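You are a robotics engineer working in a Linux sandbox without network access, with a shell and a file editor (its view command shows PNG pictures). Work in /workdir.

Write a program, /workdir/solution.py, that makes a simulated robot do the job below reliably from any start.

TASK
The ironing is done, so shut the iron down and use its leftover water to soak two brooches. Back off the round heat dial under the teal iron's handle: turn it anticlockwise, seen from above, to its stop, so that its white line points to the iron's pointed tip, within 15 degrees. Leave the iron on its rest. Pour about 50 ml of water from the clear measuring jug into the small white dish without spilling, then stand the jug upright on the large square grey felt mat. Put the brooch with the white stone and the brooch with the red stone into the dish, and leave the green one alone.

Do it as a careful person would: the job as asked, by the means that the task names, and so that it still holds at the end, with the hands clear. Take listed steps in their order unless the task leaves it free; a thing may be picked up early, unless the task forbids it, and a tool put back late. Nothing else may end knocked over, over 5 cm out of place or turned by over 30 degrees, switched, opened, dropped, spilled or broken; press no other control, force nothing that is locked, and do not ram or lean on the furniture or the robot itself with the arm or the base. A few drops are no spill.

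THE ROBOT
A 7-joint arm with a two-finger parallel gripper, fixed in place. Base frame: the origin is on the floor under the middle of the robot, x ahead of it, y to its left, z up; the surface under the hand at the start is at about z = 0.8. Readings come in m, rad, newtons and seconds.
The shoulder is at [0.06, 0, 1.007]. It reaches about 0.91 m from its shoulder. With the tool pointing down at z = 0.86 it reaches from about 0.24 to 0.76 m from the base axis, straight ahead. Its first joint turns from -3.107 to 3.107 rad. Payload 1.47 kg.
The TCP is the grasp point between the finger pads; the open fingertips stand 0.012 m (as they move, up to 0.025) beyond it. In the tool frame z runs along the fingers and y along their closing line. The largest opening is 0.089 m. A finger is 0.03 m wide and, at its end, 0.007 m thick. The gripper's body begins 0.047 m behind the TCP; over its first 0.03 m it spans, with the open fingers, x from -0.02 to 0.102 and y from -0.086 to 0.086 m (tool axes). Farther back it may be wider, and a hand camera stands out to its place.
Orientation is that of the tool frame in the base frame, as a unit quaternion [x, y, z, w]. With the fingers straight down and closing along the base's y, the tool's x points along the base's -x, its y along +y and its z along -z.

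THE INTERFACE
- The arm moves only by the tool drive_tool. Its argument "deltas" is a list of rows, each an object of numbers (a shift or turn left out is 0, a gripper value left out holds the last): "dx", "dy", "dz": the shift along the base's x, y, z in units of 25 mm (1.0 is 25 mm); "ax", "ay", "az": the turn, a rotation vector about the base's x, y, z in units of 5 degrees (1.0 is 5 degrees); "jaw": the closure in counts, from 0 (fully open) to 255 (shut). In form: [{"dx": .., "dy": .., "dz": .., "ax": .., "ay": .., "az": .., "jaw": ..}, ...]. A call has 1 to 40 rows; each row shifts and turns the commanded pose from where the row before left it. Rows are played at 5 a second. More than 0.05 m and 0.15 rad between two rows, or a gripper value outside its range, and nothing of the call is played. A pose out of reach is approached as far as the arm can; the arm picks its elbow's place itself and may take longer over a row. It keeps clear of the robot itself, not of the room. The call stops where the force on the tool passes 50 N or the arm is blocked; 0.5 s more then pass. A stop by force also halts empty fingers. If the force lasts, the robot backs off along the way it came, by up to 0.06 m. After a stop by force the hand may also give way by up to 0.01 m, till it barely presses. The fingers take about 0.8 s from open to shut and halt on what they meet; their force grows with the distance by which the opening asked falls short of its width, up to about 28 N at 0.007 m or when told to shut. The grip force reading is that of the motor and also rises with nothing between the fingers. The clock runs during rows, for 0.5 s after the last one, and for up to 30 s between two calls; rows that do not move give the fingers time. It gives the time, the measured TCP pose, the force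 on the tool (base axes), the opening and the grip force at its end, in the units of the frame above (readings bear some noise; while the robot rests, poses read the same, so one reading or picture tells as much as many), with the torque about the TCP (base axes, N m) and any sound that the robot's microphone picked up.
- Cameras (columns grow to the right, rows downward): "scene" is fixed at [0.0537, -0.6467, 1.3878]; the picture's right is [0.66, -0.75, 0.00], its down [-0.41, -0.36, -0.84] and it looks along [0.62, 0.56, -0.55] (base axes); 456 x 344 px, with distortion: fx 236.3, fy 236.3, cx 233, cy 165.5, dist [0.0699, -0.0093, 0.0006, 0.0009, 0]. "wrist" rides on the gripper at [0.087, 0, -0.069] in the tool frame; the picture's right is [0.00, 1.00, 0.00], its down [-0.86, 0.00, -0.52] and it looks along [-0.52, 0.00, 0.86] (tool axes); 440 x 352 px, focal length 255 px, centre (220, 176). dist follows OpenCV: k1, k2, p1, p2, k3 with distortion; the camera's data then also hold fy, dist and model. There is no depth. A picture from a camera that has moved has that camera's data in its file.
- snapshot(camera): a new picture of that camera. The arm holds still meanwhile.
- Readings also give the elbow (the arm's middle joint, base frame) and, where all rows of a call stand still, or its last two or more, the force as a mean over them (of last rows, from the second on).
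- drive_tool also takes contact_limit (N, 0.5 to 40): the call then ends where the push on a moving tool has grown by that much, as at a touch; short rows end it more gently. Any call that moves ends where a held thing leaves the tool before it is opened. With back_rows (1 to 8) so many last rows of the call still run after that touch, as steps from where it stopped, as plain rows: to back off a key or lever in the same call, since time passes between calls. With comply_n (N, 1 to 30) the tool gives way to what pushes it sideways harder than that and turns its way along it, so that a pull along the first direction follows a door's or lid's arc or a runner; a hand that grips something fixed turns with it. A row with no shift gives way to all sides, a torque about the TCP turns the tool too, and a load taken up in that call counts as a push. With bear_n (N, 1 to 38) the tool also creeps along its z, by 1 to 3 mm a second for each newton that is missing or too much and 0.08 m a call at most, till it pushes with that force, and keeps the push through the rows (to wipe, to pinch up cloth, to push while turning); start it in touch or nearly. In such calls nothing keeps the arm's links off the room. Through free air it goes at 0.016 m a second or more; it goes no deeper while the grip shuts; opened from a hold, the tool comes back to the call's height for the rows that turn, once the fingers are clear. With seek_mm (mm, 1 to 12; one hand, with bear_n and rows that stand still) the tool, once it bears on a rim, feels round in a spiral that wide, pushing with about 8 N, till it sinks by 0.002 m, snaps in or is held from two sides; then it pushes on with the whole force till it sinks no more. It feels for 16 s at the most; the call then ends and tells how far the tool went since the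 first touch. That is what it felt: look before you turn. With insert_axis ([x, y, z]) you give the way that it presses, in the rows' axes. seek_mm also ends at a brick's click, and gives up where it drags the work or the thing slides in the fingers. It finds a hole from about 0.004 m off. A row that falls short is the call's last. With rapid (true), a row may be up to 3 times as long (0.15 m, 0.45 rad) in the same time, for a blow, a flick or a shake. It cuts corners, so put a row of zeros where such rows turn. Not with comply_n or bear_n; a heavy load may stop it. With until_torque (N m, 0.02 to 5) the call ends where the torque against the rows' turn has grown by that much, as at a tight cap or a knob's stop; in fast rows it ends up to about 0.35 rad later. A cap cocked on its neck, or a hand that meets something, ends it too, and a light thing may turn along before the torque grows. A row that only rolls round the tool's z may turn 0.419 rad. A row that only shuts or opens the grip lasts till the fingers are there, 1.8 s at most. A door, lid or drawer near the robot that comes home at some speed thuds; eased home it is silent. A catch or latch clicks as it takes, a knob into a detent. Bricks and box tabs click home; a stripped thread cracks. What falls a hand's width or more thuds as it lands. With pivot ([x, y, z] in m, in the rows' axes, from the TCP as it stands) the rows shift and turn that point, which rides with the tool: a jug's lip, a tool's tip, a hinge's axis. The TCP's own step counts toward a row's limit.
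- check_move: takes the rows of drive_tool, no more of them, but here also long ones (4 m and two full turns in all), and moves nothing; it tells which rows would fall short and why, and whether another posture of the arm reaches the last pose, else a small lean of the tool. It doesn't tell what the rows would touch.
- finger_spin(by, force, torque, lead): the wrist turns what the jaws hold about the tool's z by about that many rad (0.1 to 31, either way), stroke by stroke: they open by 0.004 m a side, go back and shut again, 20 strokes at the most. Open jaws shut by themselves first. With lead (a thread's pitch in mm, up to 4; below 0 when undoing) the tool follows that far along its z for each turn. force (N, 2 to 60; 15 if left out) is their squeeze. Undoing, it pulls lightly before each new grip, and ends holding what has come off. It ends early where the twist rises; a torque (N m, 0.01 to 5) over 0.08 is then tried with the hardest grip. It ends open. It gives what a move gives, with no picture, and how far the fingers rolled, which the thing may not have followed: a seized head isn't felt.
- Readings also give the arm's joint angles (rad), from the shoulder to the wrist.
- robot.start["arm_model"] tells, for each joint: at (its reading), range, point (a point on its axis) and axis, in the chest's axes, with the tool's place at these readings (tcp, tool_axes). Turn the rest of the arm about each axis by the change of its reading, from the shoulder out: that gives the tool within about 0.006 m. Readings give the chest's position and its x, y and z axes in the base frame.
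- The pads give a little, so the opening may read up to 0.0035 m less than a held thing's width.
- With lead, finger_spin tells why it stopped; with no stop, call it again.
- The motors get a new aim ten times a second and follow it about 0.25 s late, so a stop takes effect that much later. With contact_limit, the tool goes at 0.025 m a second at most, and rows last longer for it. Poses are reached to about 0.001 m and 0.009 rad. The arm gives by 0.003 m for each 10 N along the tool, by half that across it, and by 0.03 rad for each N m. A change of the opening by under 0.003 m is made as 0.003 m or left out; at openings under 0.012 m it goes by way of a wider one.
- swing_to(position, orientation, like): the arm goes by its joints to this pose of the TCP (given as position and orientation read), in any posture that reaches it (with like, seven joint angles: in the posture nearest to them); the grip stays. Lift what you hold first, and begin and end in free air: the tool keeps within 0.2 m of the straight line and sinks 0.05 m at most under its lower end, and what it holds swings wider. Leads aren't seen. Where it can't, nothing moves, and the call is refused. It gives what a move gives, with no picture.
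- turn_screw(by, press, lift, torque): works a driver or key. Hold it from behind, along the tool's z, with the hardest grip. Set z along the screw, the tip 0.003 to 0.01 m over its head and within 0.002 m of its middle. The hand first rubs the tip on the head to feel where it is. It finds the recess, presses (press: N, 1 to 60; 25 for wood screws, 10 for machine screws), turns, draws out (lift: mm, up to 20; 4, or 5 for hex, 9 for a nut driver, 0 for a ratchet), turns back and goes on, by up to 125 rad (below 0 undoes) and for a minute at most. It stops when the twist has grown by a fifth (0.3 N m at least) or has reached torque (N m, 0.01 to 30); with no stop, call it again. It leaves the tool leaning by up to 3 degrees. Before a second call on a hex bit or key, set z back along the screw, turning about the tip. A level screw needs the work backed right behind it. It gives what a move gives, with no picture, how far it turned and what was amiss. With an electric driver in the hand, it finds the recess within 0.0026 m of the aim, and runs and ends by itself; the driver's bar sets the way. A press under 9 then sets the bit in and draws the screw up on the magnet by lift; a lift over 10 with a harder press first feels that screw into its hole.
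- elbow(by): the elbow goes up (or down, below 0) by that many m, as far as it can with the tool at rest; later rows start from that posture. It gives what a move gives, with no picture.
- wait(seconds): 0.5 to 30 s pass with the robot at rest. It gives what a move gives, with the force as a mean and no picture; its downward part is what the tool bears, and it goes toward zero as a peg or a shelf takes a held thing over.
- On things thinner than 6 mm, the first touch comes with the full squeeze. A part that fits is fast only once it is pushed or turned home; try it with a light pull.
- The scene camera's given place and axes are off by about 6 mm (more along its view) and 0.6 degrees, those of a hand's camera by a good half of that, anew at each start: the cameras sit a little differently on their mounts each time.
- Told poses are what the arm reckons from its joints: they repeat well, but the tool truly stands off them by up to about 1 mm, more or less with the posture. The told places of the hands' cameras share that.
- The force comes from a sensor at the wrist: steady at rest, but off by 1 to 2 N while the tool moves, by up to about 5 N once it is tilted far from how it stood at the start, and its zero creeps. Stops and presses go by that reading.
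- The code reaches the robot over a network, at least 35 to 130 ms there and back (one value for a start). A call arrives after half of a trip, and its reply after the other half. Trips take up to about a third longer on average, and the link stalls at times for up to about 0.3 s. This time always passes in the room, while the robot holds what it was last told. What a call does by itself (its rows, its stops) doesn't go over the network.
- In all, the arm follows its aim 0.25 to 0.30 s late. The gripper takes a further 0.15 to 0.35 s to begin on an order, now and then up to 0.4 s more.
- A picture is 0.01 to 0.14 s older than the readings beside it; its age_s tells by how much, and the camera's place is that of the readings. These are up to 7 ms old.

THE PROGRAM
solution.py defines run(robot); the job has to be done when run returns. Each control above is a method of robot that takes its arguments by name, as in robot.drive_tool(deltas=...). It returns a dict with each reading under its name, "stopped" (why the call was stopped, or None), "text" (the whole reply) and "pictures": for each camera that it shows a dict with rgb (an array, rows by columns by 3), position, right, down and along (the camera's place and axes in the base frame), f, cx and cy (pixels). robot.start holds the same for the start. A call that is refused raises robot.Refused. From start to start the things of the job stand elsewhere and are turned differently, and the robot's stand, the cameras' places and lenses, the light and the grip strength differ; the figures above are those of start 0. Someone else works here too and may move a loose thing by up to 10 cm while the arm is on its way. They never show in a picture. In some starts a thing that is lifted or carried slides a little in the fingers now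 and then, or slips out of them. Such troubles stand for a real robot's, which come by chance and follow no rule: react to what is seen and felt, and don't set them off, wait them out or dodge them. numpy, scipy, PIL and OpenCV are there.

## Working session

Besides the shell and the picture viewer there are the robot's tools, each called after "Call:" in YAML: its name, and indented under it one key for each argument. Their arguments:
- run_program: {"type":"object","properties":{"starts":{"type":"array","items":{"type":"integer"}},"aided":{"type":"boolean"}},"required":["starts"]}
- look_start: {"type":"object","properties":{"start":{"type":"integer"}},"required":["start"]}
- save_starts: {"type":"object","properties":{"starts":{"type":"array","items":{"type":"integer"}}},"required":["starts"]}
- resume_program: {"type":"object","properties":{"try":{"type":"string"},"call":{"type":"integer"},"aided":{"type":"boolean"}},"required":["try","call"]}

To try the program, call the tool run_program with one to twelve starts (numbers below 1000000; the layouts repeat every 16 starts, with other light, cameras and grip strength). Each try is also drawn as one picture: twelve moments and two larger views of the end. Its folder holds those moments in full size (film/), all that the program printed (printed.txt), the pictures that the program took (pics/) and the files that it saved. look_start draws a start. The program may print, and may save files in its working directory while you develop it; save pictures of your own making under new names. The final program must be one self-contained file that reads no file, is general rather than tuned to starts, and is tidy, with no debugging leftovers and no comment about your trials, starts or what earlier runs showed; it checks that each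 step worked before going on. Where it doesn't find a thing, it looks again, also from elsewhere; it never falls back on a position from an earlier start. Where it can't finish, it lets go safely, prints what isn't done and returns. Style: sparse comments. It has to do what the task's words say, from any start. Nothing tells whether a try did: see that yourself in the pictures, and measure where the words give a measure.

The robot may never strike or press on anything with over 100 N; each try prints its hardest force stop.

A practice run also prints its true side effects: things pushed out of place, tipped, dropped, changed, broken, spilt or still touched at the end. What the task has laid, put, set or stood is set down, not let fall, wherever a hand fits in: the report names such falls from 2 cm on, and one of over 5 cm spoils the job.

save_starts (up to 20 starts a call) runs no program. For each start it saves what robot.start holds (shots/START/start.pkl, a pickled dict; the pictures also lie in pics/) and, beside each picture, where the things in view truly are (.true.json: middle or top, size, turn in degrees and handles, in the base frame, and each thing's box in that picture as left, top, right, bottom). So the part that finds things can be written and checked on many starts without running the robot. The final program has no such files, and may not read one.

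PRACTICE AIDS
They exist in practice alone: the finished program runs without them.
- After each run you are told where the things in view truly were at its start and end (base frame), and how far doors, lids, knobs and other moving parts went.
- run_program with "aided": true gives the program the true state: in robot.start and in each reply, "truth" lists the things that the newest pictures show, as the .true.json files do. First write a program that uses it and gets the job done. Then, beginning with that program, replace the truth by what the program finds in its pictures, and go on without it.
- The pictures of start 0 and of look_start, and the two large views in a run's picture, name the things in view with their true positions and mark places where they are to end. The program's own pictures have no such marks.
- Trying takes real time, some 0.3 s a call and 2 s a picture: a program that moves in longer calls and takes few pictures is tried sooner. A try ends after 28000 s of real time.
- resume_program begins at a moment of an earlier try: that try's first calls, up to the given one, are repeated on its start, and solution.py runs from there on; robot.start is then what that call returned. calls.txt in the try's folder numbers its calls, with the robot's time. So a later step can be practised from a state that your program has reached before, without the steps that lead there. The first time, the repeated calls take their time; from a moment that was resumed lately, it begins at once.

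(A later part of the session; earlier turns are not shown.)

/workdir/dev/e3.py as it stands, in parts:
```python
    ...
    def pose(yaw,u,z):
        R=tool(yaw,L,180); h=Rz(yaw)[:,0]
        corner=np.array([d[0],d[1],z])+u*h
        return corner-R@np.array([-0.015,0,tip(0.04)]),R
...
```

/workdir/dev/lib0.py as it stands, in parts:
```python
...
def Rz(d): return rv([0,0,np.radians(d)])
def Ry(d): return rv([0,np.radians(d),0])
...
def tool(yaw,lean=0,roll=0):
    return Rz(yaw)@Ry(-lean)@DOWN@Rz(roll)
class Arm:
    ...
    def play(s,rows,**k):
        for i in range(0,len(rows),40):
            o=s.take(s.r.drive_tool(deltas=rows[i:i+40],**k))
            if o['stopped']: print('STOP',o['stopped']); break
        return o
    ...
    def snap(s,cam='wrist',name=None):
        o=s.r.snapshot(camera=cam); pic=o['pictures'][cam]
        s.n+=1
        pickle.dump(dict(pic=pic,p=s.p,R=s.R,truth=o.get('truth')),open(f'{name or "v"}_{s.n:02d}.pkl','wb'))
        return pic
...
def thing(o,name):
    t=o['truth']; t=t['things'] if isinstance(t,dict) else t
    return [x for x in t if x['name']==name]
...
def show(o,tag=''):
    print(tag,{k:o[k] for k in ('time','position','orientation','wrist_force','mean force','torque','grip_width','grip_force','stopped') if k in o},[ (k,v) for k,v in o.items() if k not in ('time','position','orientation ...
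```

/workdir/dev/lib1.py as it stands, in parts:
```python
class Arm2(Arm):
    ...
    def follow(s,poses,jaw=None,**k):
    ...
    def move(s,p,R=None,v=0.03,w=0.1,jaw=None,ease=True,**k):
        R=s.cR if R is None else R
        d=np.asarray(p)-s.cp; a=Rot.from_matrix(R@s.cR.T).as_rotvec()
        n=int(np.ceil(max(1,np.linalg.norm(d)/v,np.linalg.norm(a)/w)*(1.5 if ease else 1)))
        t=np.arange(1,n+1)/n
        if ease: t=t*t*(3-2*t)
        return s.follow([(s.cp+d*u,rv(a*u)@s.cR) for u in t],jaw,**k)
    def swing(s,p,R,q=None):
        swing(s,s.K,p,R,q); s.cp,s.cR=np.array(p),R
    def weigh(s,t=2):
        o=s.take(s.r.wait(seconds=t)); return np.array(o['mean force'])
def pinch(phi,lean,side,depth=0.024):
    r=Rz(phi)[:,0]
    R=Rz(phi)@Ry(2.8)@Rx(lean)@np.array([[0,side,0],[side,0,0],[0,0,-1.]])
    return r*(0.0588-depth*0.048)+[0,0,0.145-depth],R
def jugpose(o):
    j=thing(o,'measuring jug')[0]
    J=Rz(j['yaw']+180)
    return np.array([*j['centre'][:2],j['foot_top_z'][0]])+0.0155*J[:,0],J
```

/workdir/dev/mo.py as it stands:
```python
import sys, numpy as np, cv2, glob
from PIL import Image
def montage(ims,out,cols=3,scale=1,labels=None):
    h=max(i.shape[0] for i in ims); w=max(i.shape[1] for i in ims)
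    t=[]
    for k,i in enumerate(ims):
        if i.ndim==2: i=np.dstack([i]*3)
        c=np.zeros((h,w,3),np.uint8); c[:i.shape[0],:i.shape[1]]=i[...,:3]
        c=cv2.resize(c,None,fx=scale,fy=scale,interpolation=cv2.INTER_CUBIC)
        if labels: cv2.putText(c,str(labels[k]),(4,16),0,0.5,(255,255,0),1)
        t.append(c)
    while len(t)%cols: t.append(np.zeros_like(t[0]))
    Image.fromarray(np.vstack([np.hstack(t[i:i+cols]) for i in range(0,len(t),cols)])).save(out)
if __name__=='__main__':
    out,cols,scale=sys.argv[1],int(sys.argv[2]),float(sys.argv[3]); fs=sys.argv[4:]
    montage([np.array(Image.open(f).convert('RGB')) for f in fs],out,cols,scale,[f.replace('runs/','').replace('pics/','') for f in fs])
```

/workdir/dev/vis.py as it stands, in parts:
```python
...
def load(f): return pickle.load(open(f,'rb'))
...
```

View /workdir/out/a.png

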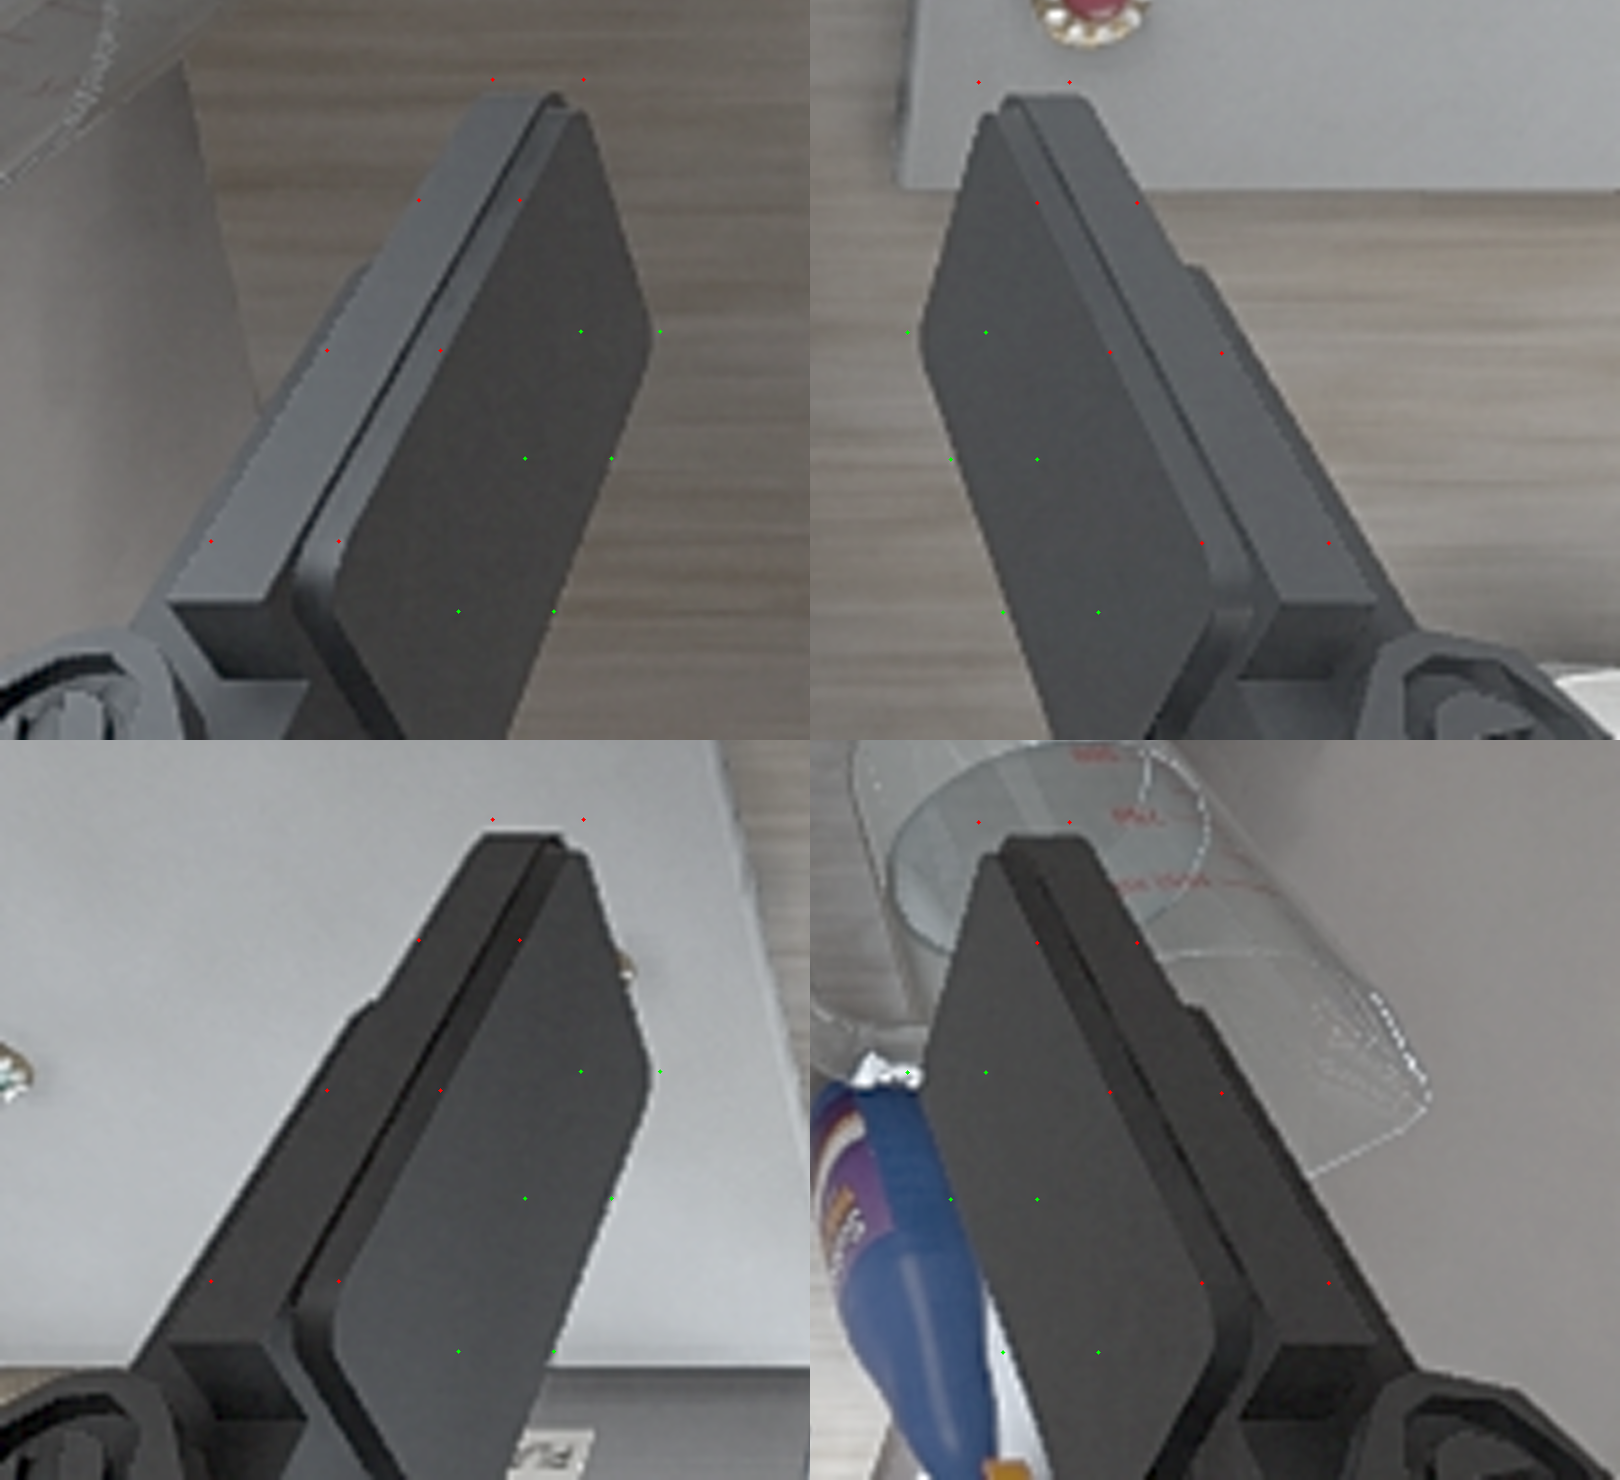

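```bash
cd /workdir; cat > dev/e5.py <<'E'
def run(robot):
    a=Arm2(robot)
    c,J=jugpose(robot.start); dish=np.array(thing(robot.start,'trinket dish')[0]['centre'])
    g,G=pinch(140,0,-1)
    p=c+J@g; R=J@G
    a.swing(p+[0,0,0.09],R); a.play([{'jaw':170}])
    a.move(p,v=0.005,contact_limit=5); print('w0',a.weigh())
    show(a.play([{'jaw':255},{},{}]),'shut')
    a.move(p+[0,0,0.02],v=0.005); print('w1',a.weigh())
    a.move(p+[-0.05,-0.01,0.17],v=0.02)
    def at(az,th,z):
        Jp=Rz(az)@Ry(th); o=np.array([*dish[:2],z])-0.0*Rz(az)[:,0]-Jp@[0.072,0,0.145]
        return o+Jp@g,Jp@G
    a.move(np.array([0.38,0.1,1.08]),Rz(-90)@a.cR,v=0.02,w=0.06)
    def h(th): return 0.8+np.interp(th,[0,15,30],[0.04,0.04,0.018])+0.145*np.cos(np.radians(th))-0.019*np.sin(np.radians(th))
    def tilt(t0,t1,n):
        u=np.linspace(0,1,n+1)[1:]; u=u*u*(3-2*u)
        a.follow([at(270,t,h(t)) for t in t0+(t1-t0)*u])
    def view():
        p,R=at(270,0,h(0)); a.move(p+[0.0,-0.17,0.02],R,v=0.02); a.snap(name='j'); print(a.weigh(1)); a.move(p,R,v=0.02)
    a.move(*at(270,0,h(0)),v=0.02,w=0.06); a.snap(name='j')
    view()
    for t in [54,55,56,57]:
        tilt(0,t-5,25); tilt(t-5,t,6); a.weigh(2); R=a.R@G.T
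        print('th',t,np.degrees(np.arccos(R[2,2])),a.o['time'],a.o.get('heard'))
        a.snap('scene',name='j'); print(thing(pickle.load(open(f'j_{a.n:02d}.pkl','rb')),'measuring jug'))
        tilt(t,0,25)
        view()
    def on(z):
        Jp=Rz(250); o=np.array([0.58,-0.15,z]); return o+Jp@g,Jp@G
    a.move(*on(0.87)); a.move(*on(0.822),v=0.01); a.snap(name='j'); print(a.weigh(1))
    a.move(*on(0.80),v=0.0008,ease=False,contact_limit=4); show(a.o); print(a.weigh(1))
    show(a.play([{'jaw':170}]))
    a.move(a.cp+[0,0,0.15],v=0.015); a.snap(name='j')
    a.swing(np.array([0.3,-0.1,1.05]),tool(0,0,180)); a.move(np.array([0.27,-0.1,0.9])); a.snap(name='j')
E
cat dev/lib0.py dev/kin0.py dev/lib1.py dev/e5.py > solution.py
```

```text
(no output)
```

Call:
run_program:
  starts: [0]
  aided: true

```text
start 0: the program ran to its end; ended at 165 s after 63 calls; force stops 0; side effects: none; picture: runs/007_start0/film.png
truly, at the start (base frame, m): iron heat dial middle [0.665, 0.24, 0.885], turned to 170.0 degrees (shut 0.0, open 270.0); measuring jug middle [0.613, 0.455, 0.872], turned -93.0 degrees; trinket dish middle [0.268, -0.125, 0.812], turned 97.0 degrees; pressing mat top [0.743, -0.16, 0.811], turned -90.0 degrees; hijab brooch middle [0.713, 0.04, 0.817], turned -90.0 degrees; hijab brooch middle [0.543, 0.06, 0.817], turned -90.0 degrees; iron middle [0.65, 0.24, 0.882], turned 0.0 degrees; iron rest middle [0.65, 0.24, 0.803], turned -90.0 degrees
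truly, at the end (base frame, m): iron heat dial middle [0.665, 0.24, 0.885], turned to 170.0 degrees (shut 0.0, open 270.0); measuring jug middle [0.59, -0.134, 0.884], turned 71.0 degrees; trinket dish middle [0.268, -0.125, 0.812], turned 97.0 degrees; pressing mat top [0.743, -0.16, 0.811], turned -90.0 degrees; hijab brooch middle [0.543, 0.06, 0.817], turned -90.0 degrees; left table drawer middle [0.388, 0.162, 0.676], slid to 0.0 (shut 0.0, open 0.3); middle table drawer middle [0.388, -0.375, 0.676], slid to 0.0 (shut 0.0, open 0.3)
truly, parts that move: iron heat dial turns from 0 (shut) to 270 (open) degrees: 170 at the start, 170 to 170 on the way, 170 at the end; water spray trigger turns from 0 (shut) to 20 (open) degrees: -0 at the start, -0 to -0 on the way, -0 at the end; left table drawer slides from 0 (shut) to 300 (open) mm: 0 at the start, 0 to 0 on the way, 0 at the end; middle table drawer slides from 0 (shut) to 300 (open) mm: 0 at the start, 0 to 0 on the way, 0 at the end
 1.49 -1.7 ] [0.723, 0.742, -0.061, 0.862, 0.049, 1.491, -1.717] 1.9 [-0.0003  0.0001 -0.0002] None
w0 [0.56 0.04 0.19]
shut {'time': 14.7, 'position': [0.5753, 0.4283, 0.9213], 'orientation': [0.367, 0.93, 0.025, 0.01], 'wrist_force': [1.4, -1.1, 0.4], 'mean force': [1.17, -0.37, 0.3], 'torque': [0.08, -0.04, -0.13], 'grip_width': 0.0056, 'grip_force': 28.1, 'stopped': None} []
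w1 [ 0.31  0.27 -5.33]
[ 0.27 -0.02 -5.2 ]
th 54 53.848532997372374 57.2 None
[{'name': 'measuring jug', 'centre': [0.27, -0.014, 0.916], 'size': [0.173, 0.12, 0.145], 'yaw': 93.0, 'tilt': 55, 'foot_top_z': [0.801, 1.03], 'handles': [[0.268, 0.027, 0.986]]}]
[ 0.23  0.01 -4.99]
th 55 54.74622235282319 81.1 None
[{'name': 'measuring jug', 'centre': [0.27, -0.013, 0.916], 'size': [0.173, 0.12, 0.145], 'yaw': 93.0, 'tilt': 56, 'foot_top_z': [0.802, 1.03], 'handles': [[0.268, 0.026, 0.987]]}]
[ 0.44 -0.1  -4.97]
th 56 55.858940369743486 104.8 None
[{'name': 'measuring jug', 'centre': [0.271, -0.014, 0.915], 'size': [0.173, 0.12, 0.145], 'yaw': 93.0, 'tilt': 57, 'foot_top_z': [0.801, 1.029], 'handles': [[0.268, 0.024, 0.986]]}]
[ 0.47 -0.36 -4.69]
th 57 56.866886797135955 128.5 None
[{'name': 'measuring jug', 'centre': [0.271, -0.014, 0.915], 'size': [0.173, 0.12, 0.145], 'yaw': 94.0, 'tilt': 58, 'foot_top_z': [0.801, 1.029], 'handles': [[0.268, 0.022, 0.987]]}]
[ 0.62 -0.3  -4.49]
[ 0.37 -0.18 -4.33]
STOP stopped in row 15: the force on the tool changed by as much as was asked; the commanded pose now lies on the row's line, as far along as the tool got
 {'time': 153.7, 'position': [0.6303, -0.1201, 0.9353], 'orientation': [0.865, -0.501, -0.015, 0.022], 'wrist_force': [0.2, 0.0, -3.6], 'torque': [0.12, -0.07, -0.02], 'grip_width': 0.0056, 'grip_force': 27.6, 'stopped': "stopped in row 15: the force on the tool changed by as much as was asked; the commanded pose now lies on the row's line, as far along as the tool got"} [('stopped in row 15', "the force on the tool changed by as much as was asked; the commanded pose now lies on the row's line, as far along as the tool got")]
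[ 0.23 -0.26 -4.31]
 {'time': 156.7, 'position': [0.63, -0.1196, 0.9356], 'orientation': [0.865, -0.501, -0.013, 0.021], 'wrist_force': [0.4, -0.2, 0.1], 'mean force': [0.47, -0.04, -1.02], 'torque': [0.03, 0.05, 0.0], 'grip_width': 0.0301, 'grip_force': 0.0, 'stopped': None} []
 swing [-0.39 -0.76 -0.    2.44 -0.    1.47 -0.39] [-0.398, -0.764, 0.003, 2.438, 0.0, 1.468, -0.396] 162.7 [-0.0004  0.     -0.0002] None
```

```bash
cd /workdir; ls runs/007_start0/pics/*.png | sed -n '3,$p' | xargs python3 dev/mo.py out/b.png 4 1.05
```

```text
(no output)
```

View /workdir/out/b.png

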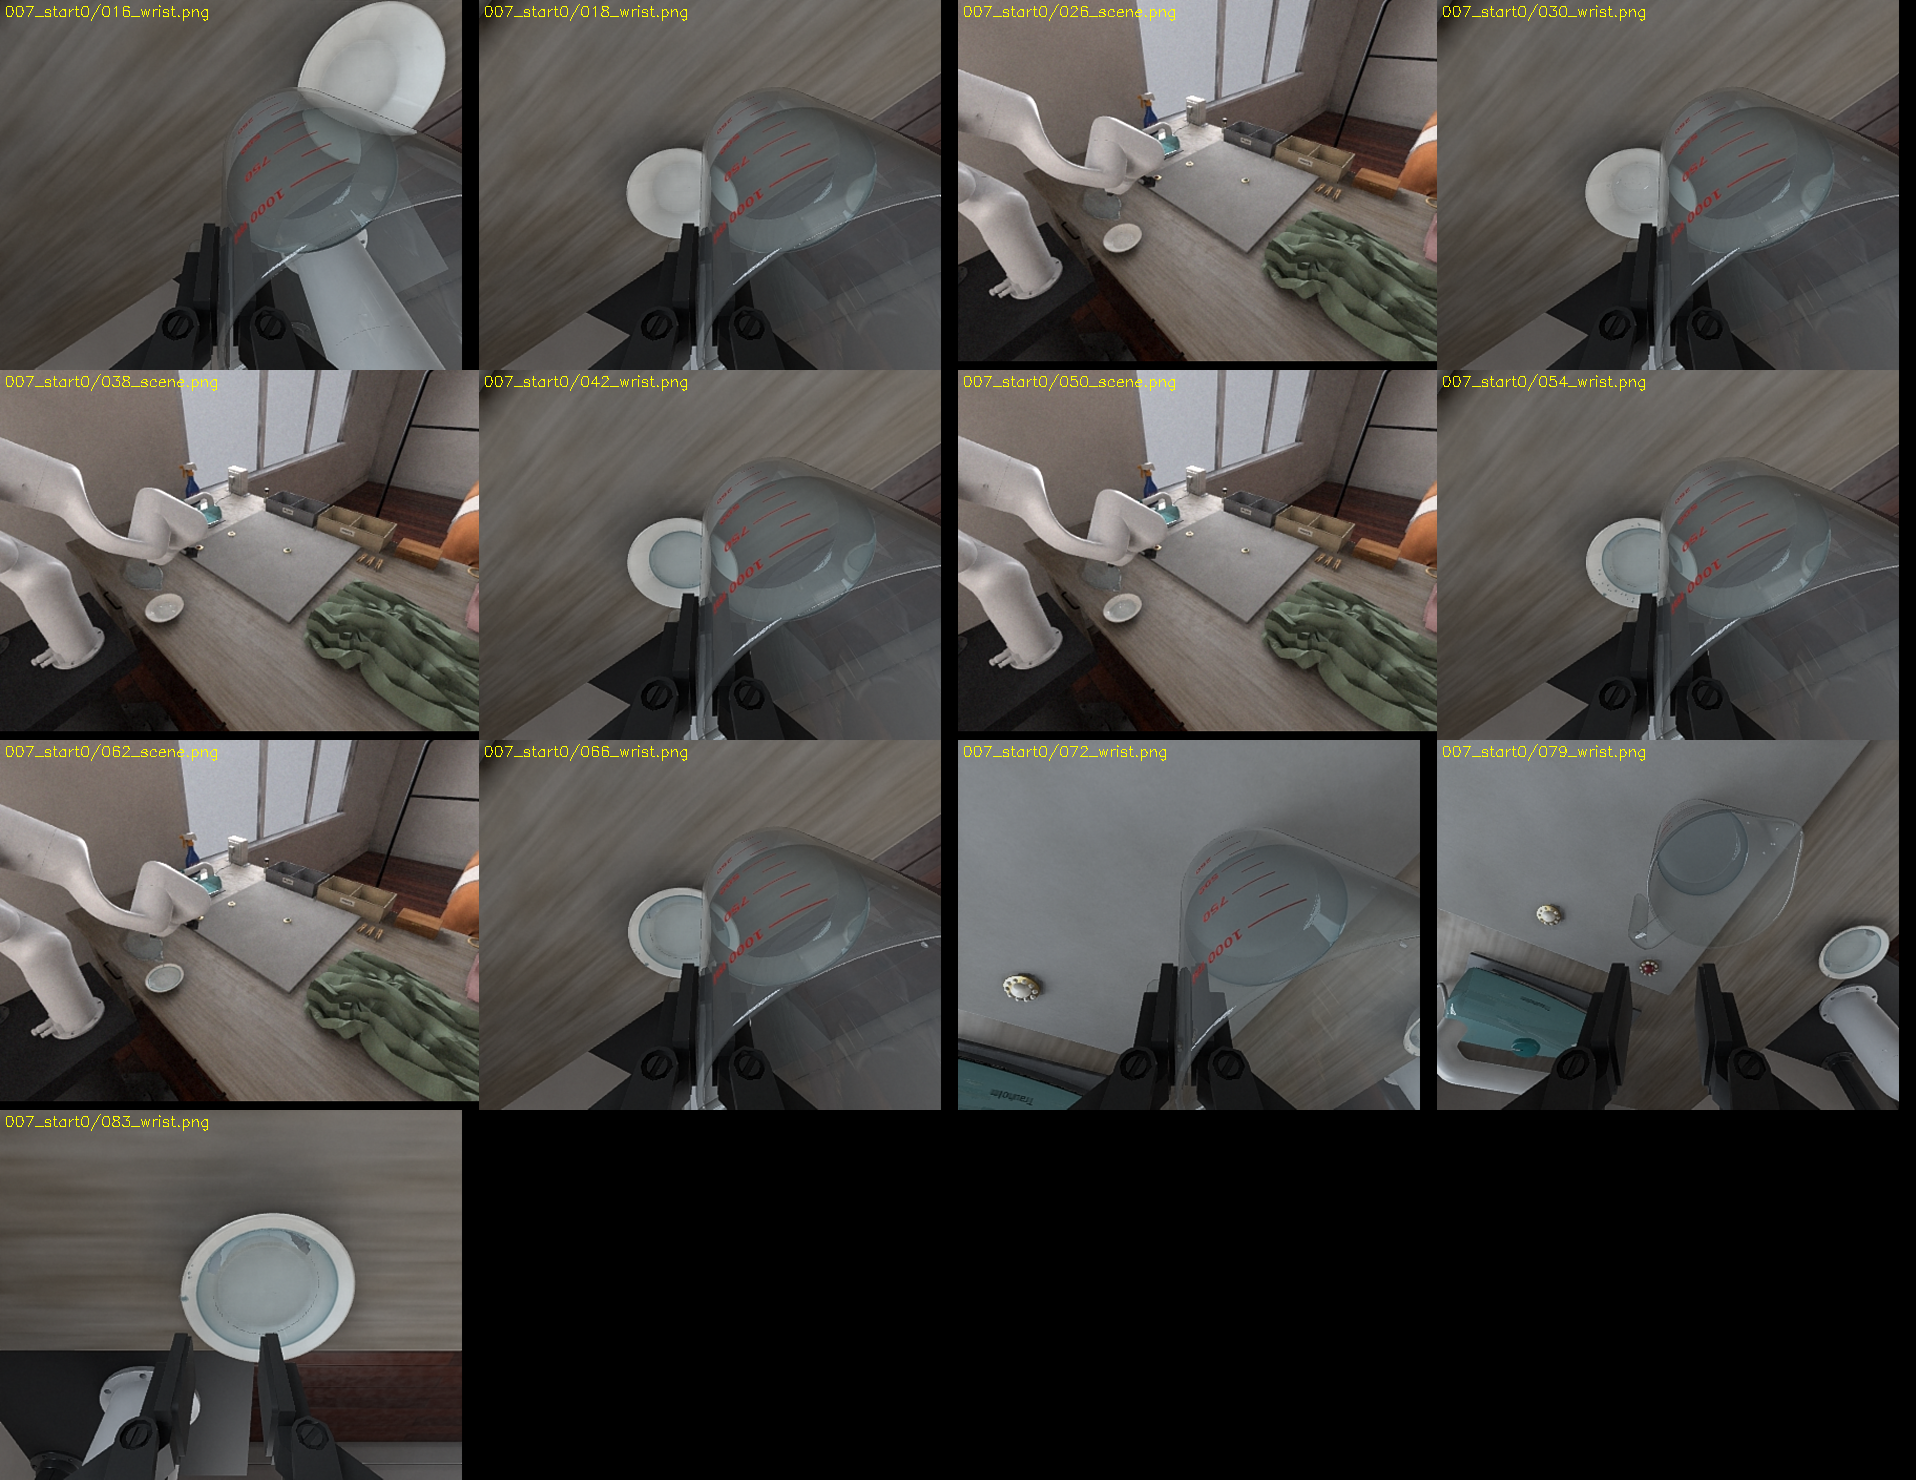

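```bash
cd /workdir; mkdir -p src; cat > src/a_base.py <<'E'
"""Turn the iron's dial off, pour 50 ml into the dish, park the jug and soak two brooches."""
import itertools

import cv2
import numpy as np
from scipy import ndimage, optimize
from scipy.spatial.transform import Rotation

UP = np.array([0.0, 0.0, 1.0])
TABLE = 0.8
MAT_TOP = TABLE + 0.012
MAT_HALF = 0.265
SHOULDER = np.array([0.06, 0.0, 1.007])
CAMERA_AT = np.array([0.087, 0.0, -0.069])
CAMERA_AXES = np.array([[0.0, -0.856, -0.517], [1.0, 0.0, 0.0], [0.0, -0.517, 0.856]])
CAMERA_PITCH = 31.1
FULL_OPENING = 0.0888


class Unfinished(Exception):
    """A step of the job could not be done."""


# ---------------------------------------------------------------- geometry

def turn(vector):
    return Rotation.from_rotvec(vector).as_matrix()


def turn_between(a, b):
    return Rotation.from_matrix(b @ np.swapaxes(a, -1, -2)).as_rotvec()


def rot_x(degrees):
    return turn([np.radians(degrees), 0, 0])


def rot_y(degrees):
    return turn([0, np.radians(degrees), 0])


def rot_z(degrees):
    return turn([0, 0, np.radians(degrees)])


def heading(degrees):
    a = np.radians(degrees)
    return np.stack([np.cos(a), np.sin(a), 0 * a], -1)


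def bearing(vector):
    return np.degrees(np.arctan2(vector[1], vector[0]))


def wrap(degrees):
    return (degrees + 180) % 360 - 180


def norm(v):
    return np.linalg.norm(v, axis=-1)


def at_height(point, z):
    return np.array([point[0], point[1], z])


def tool_axes(yaw, lean=0.0):
    """Fingers lean from straight down towards the heading yaw; the camera is on that side."""
    return rot_z(yaw) @ rot_y(-lean) @ np.diag([1.0, -1.0, -1.0])


def camera_pose(target, distance, yaw, pitch):
    """Tool pose at which the wrist camera looks at target, pitch degrees off the vertical."""
    axes = tool_axes(yaw, pitch + CAMERA_PITCH)
    return np.asarray(target) - axes @ (CAMERA_AT + distance * CAMERA_AXES[:, 2]), axes


def fingertip(opening):
    """How far the fingertips stand beyond the TCP."""
    return np.sqrt(0.055 ** 2 - (0.0355 - (FULL_OPENING - opening) / 2) ** 2) - 0.030


def line(start, end, step=0.03, angle=6.0, ease=False):
    """Poses from start (left out) to end."""
    shift, spin = end[0] - start[0], turn_between(start[1], end[1])
    count = max(1.0, norm(shift) / step, np.degrees(norm(spin)) / angle)
    count = int(np.ceil(count * (1.5 if ease else 1.0) - 1e-6))
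    t = np.arange(1, count + 1) / count
    if ease:
        t = t * t * (3 - 2 * t)
    return [(start[0] + u * shift, turn(u * spin) @ start[1]) for u in t]


def polyline(poses, **pace):
    return [p for a, b in zip(poses, poses[1:]) for p in line(a, b, **pace)]


def shifted(pose, shift):
    return pose[0] + shift, pose[1]


class Kinematics:
    """The arm's model; all methods work on stacks of postures."""

    def __init__(self, start):
        model, chest = start["arm_model"], np.array(start["chest position"])
        self.zero = np.array(model["at"])
        self.limits = np.array(model["range"]) + [0.15, -0.15]
        self.points = np.array(model["point"]) + chest
        self.axes = np.array(model["axis"]) / norm(np.array(model["axis"]))[:, None]
        self.tcp = np.array(model["tcp"]) + chest
        self.tool = Rotation.from_matrix(np.array(model["tool_axes"]).T).as_matrix()
        self.skew = np.cross(np.eye(3), self.axes[:, None])

    def forward(self, q):
        d = (q - self.zero)[..., None, None]
        turns = np.eye(3) + np.sin(d) * self.skew + (1 - np.cos(d)) * (self.skew @ self.skew)
        frame, shift = np.tile(np.eye(3), (len(q), 1, 1)), np.zeros((len(q), 3))
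        points, axes = np.empty((2, len(q), 7, 3))
        for i in range(7):
            points[:, i], axes[:, i] = frame @ self.points[i] + shift, frame @ self.axes[i]
            frame = frame @ turns[:, i]
            shift = points[:, i] - frame @ self.points[i]
        return frame @ self.tcp + shift, frame @ self.tool, points, axes

    def converge(self, q, position, axes, rounds, elbow_up=False):
        """Least-motion inverse kinematics, as the arm does it. Returns postures and misses."""
        for i in range(rounds + 1):
            tcp, tool, points, joint_axes = self.forward(q)
            miss = np.hstack([position - tcp, 0.3 * turn_between(tool, axes)])
            if i == rounds:
                return q, norm(miss)
            jac = np.concatenate([np.cross(joint_axes, tcp[:, None] - points), 0.3 * joint_axes], 2)
            inverse = jac @ np.linalg.inv(np.swapaxes(jac, 1, 2) @ jac + 2e-5 * np.eye(6))
            wish = np.zeros_like(q)
            if elbow_up and i < rounds - 4:
                wish[:, 2] = -0.5 * q[:, 2]
            step = wish + np.einsum("nij,nj->ni", inverse, miss - np.einsum("nij,ni->nj", jac, wish))
            step *= np.minimum(1, 0.4 / (np.abs(step).max(1, keepdims=True) + 1e-9))
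            q = np.clip(q + step, *self.limits.T)

    def postures(self, poses):
        """The best elbow-up posture for each pose, or NaN where there is none."""
        seeds = np.array([[0, 0.3, 0, 1.6, j5, 1.3, j7] for j5 in (0, -1.2, 1.2) for j7 in (0, -2, 2)])
        position = np.repeat([p for p, _ in poses], len(seeds), 0)
        axes = np.repeat([a for _, a in poses], len(seeds), 0)
        q = np.tile(seeds, (len(poses), 1))
        q[:, 0] = np.arctan2(position[:, 1], position[:, 0] - SHOULDER[0])
        q, miss = self.converge(q, position, axes, 30, elbow_up=True)
        cost = np.abs(q) @ [0, 0, 2, 0, 0.3, 0, 0.1] + 2.0 * (q[:, 5] < 0)
        cost[(miss > 5e-4) | (q[:, 3] < 0.65) | (np.abs(q[:, 2]) > 0.5)] = np.inf
        cost, q = cost.reshape(len(poses), -1), q.reshape(len(poses), -1, 7)
        best = q[np.arange(len(poses)), cost.argmin(1)]
        best[np.isinf(cost.min(1))] = np.nan
        return best
E
cat > dev/e6.py <<'E'
import pickle
def thing(o,name): return [x for x in o['truth'] if x['name']==name]
def run(robot):
    K=Kinematics(robot.start); out={}
    st={'q':np.array(robot.start['joint angles']),'o':robot.start}
    def swing(pose,q=None):
        q=K.postures([pose])[0] if q is None else q
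        if np.isnan(q[0]): print('unreachable',pose[0]); return False
        o=robot.swing_to(position=pose[0].tolist(),orientation=Rotation.from_matrix(pose[1]).as_quat().tolist(),like=q.tolist())
        st['o']=o
        print(np.round(pose[0],3),np.round(q,2),np.round(np.array(o['joint angles'])-q,2),o['stopped'])
        return True
    def view(name,pose):
        if not swing(pose): return
        o=robot.snapshot(camera='wrist')
        out[name]=dict(pic=o['pictures']['wrist'],o={k:v for k,v in st['o'].items() if k not in('pictures',)},truth=o['truth'])
        st['t']=o
    q=st['q'].copy()
    if q[0]>0.4:
        q[0]=0.3; f=K.forward(q[None]); swing((f[0][0],f[1][0]),q)
    view('S3',(np.array([0.41,0.1,1.18]),tool_axes(0,0)))
    view('S2',camera_pose([0.52,-0.15,0.8],0.48,0,0))
    view('S1',camera_pose([0.52,0.30,0.8],0.48,0,0))
    out['scene']=robot.snapshot(camera='scene')['pictures']['scene']
    j=thing(st['t'],'measuring jug')[0]; c=at_height(np.array(j['centre'])-0.0155*heading(j['yaw']),0.945)
    az=bearing(c-SHOULDER)
    view('J1',camera_pose(c-0.03*heading(az),0.27,az,5))
    view('J2',camera_pose(c-0.01*heading(az),0.19,az,10))
    view('J3',camera_pose(c-0.04*UP,0.25,75,25))
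    view('J4',camera_pose(c-0.04*UP,0.25,30,30))
    d=np.array(thing(st['t'],'iron heat dial')[0]['centre'])
    view('D0',camera_pose(d,0.3,90,45))
    view('D1',camera_pose(d,0.21,90,51))
    view('D2',camera_pose(d,0.165,90,51))
    swing(camera_pose(d,0.3,90,45))
    m=thing(st['t'],'pressing mat')[0]['top']
    for n,b in (('B1',[-0.03,0.2,0]),('B2',[-0.2,0.22,0]),('B3',[0.03,-0.06,0])):
        b=np.array(m)+b
        if n=='B3': view(n,camera_pose(b,0.25,bearing(b-SHOULDER),0))
        else: view(n,(b+0.09*UP,tool_axes(bearing(b-SHOULDER),0)))
    e=np.array(thing(st['t'],'trinket dish')[0]['centre'])
    swing((e+0.25*UP+[0.03,0,0],tool_axes(bearing(e-SHOULDER),0)))
    view('E1',(e+0.11*UP+[0.01,0,0],tool_axes(bearing(e-SHOULDER),0)))
    out['start']=robot.start
    pickle.dump(out,open('views.pkl','wb'))
E
cat src/a_base.py dev/e6.py > solution.py; cat > dev/t6.py <<'E'
exec(open('src/a_base.py').read())
import pickle,time
np.set_printoptions(precision=2,suppress=True,linewidth=200)
st=pickle.load(open('shots/0/start.pkl','rb')); K=Kinematics(st)
print(K.forward(np.array([[-0.271, 1.267, 1.669, 2.234, -2.187, 1.677, -1.349]]))[0])
t=time.time()
c=np.array([0.67,0.485,0.945]); az=38; d=np.array([0.665,0.29,0.885])
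P=[(np.array([0.41,0.1,1.18]),tool_axes(0,0)),camera_pose([0.52,-0.15,0.8],0.48,0,0),camera_pose([0.52,0.3,0.8],0.48,0,0),camera_pose(c-0.03*heading(az),0.27,az,5),camera_pose(c-0.01*heading(az),0.19,az,10),camera_pose(c-0.04*UP,0.25,75,25),camera_pose(c-0.04*UP,0.25,30,30),camera_pose(d,0.3,90,45),camera_pose(d,0.165,90,51),(np.array([0.72,-0.01,0.9]),tool_axes(0))]
print(np.hstack([[p for p,_ in P],K.postures(P)]),time.time()-t)
E
python3 dev/t6.py
```

```text
[[0.45 0.43 0.93]]
[[ 0.41  0.1   1.18  0.28 -0.31 -0.    1.74  0.    1.71  0.28]
 [ 0.48 -0.15  1.18 -0.44 -0.46 -0.    2.08  0.26  1.04 -0.52]
 [ 0.48  0.3   1.18  0.77 -0.17  0.    1.8  -0.41  1.13  0.87]
 [ 0.6   0.43  1.11  0.67  0.31 -0.    1.51 -0.01  0.69  0.02]
 [ 0.62  0.45  1.02  0.67  0.39 -0.    1.69 -0.02  0.34  0.02]
 [ 0.64  0.39  1.02  0.44  0.43  0.    1.62  1.2   0.75 -1.66]
 [ 0.58  0.43  1.01  0.62  0.29  0.    1.83 -1.98  0.1   2.04]
 [ 0.67  0.12  1.   -0.19  0.65 -0.    1.47  1.26  1.6  -2.15]
 [ 0.67  0.22  0.89 -0.03  0.84 -0.    1.51  1.45  1.5  -2.35]
 [ 0.72 -0.01  0.9  -0.01  0.74  0.    1.18  0.    1.23 -0.01]] 0.015958070755004883
```

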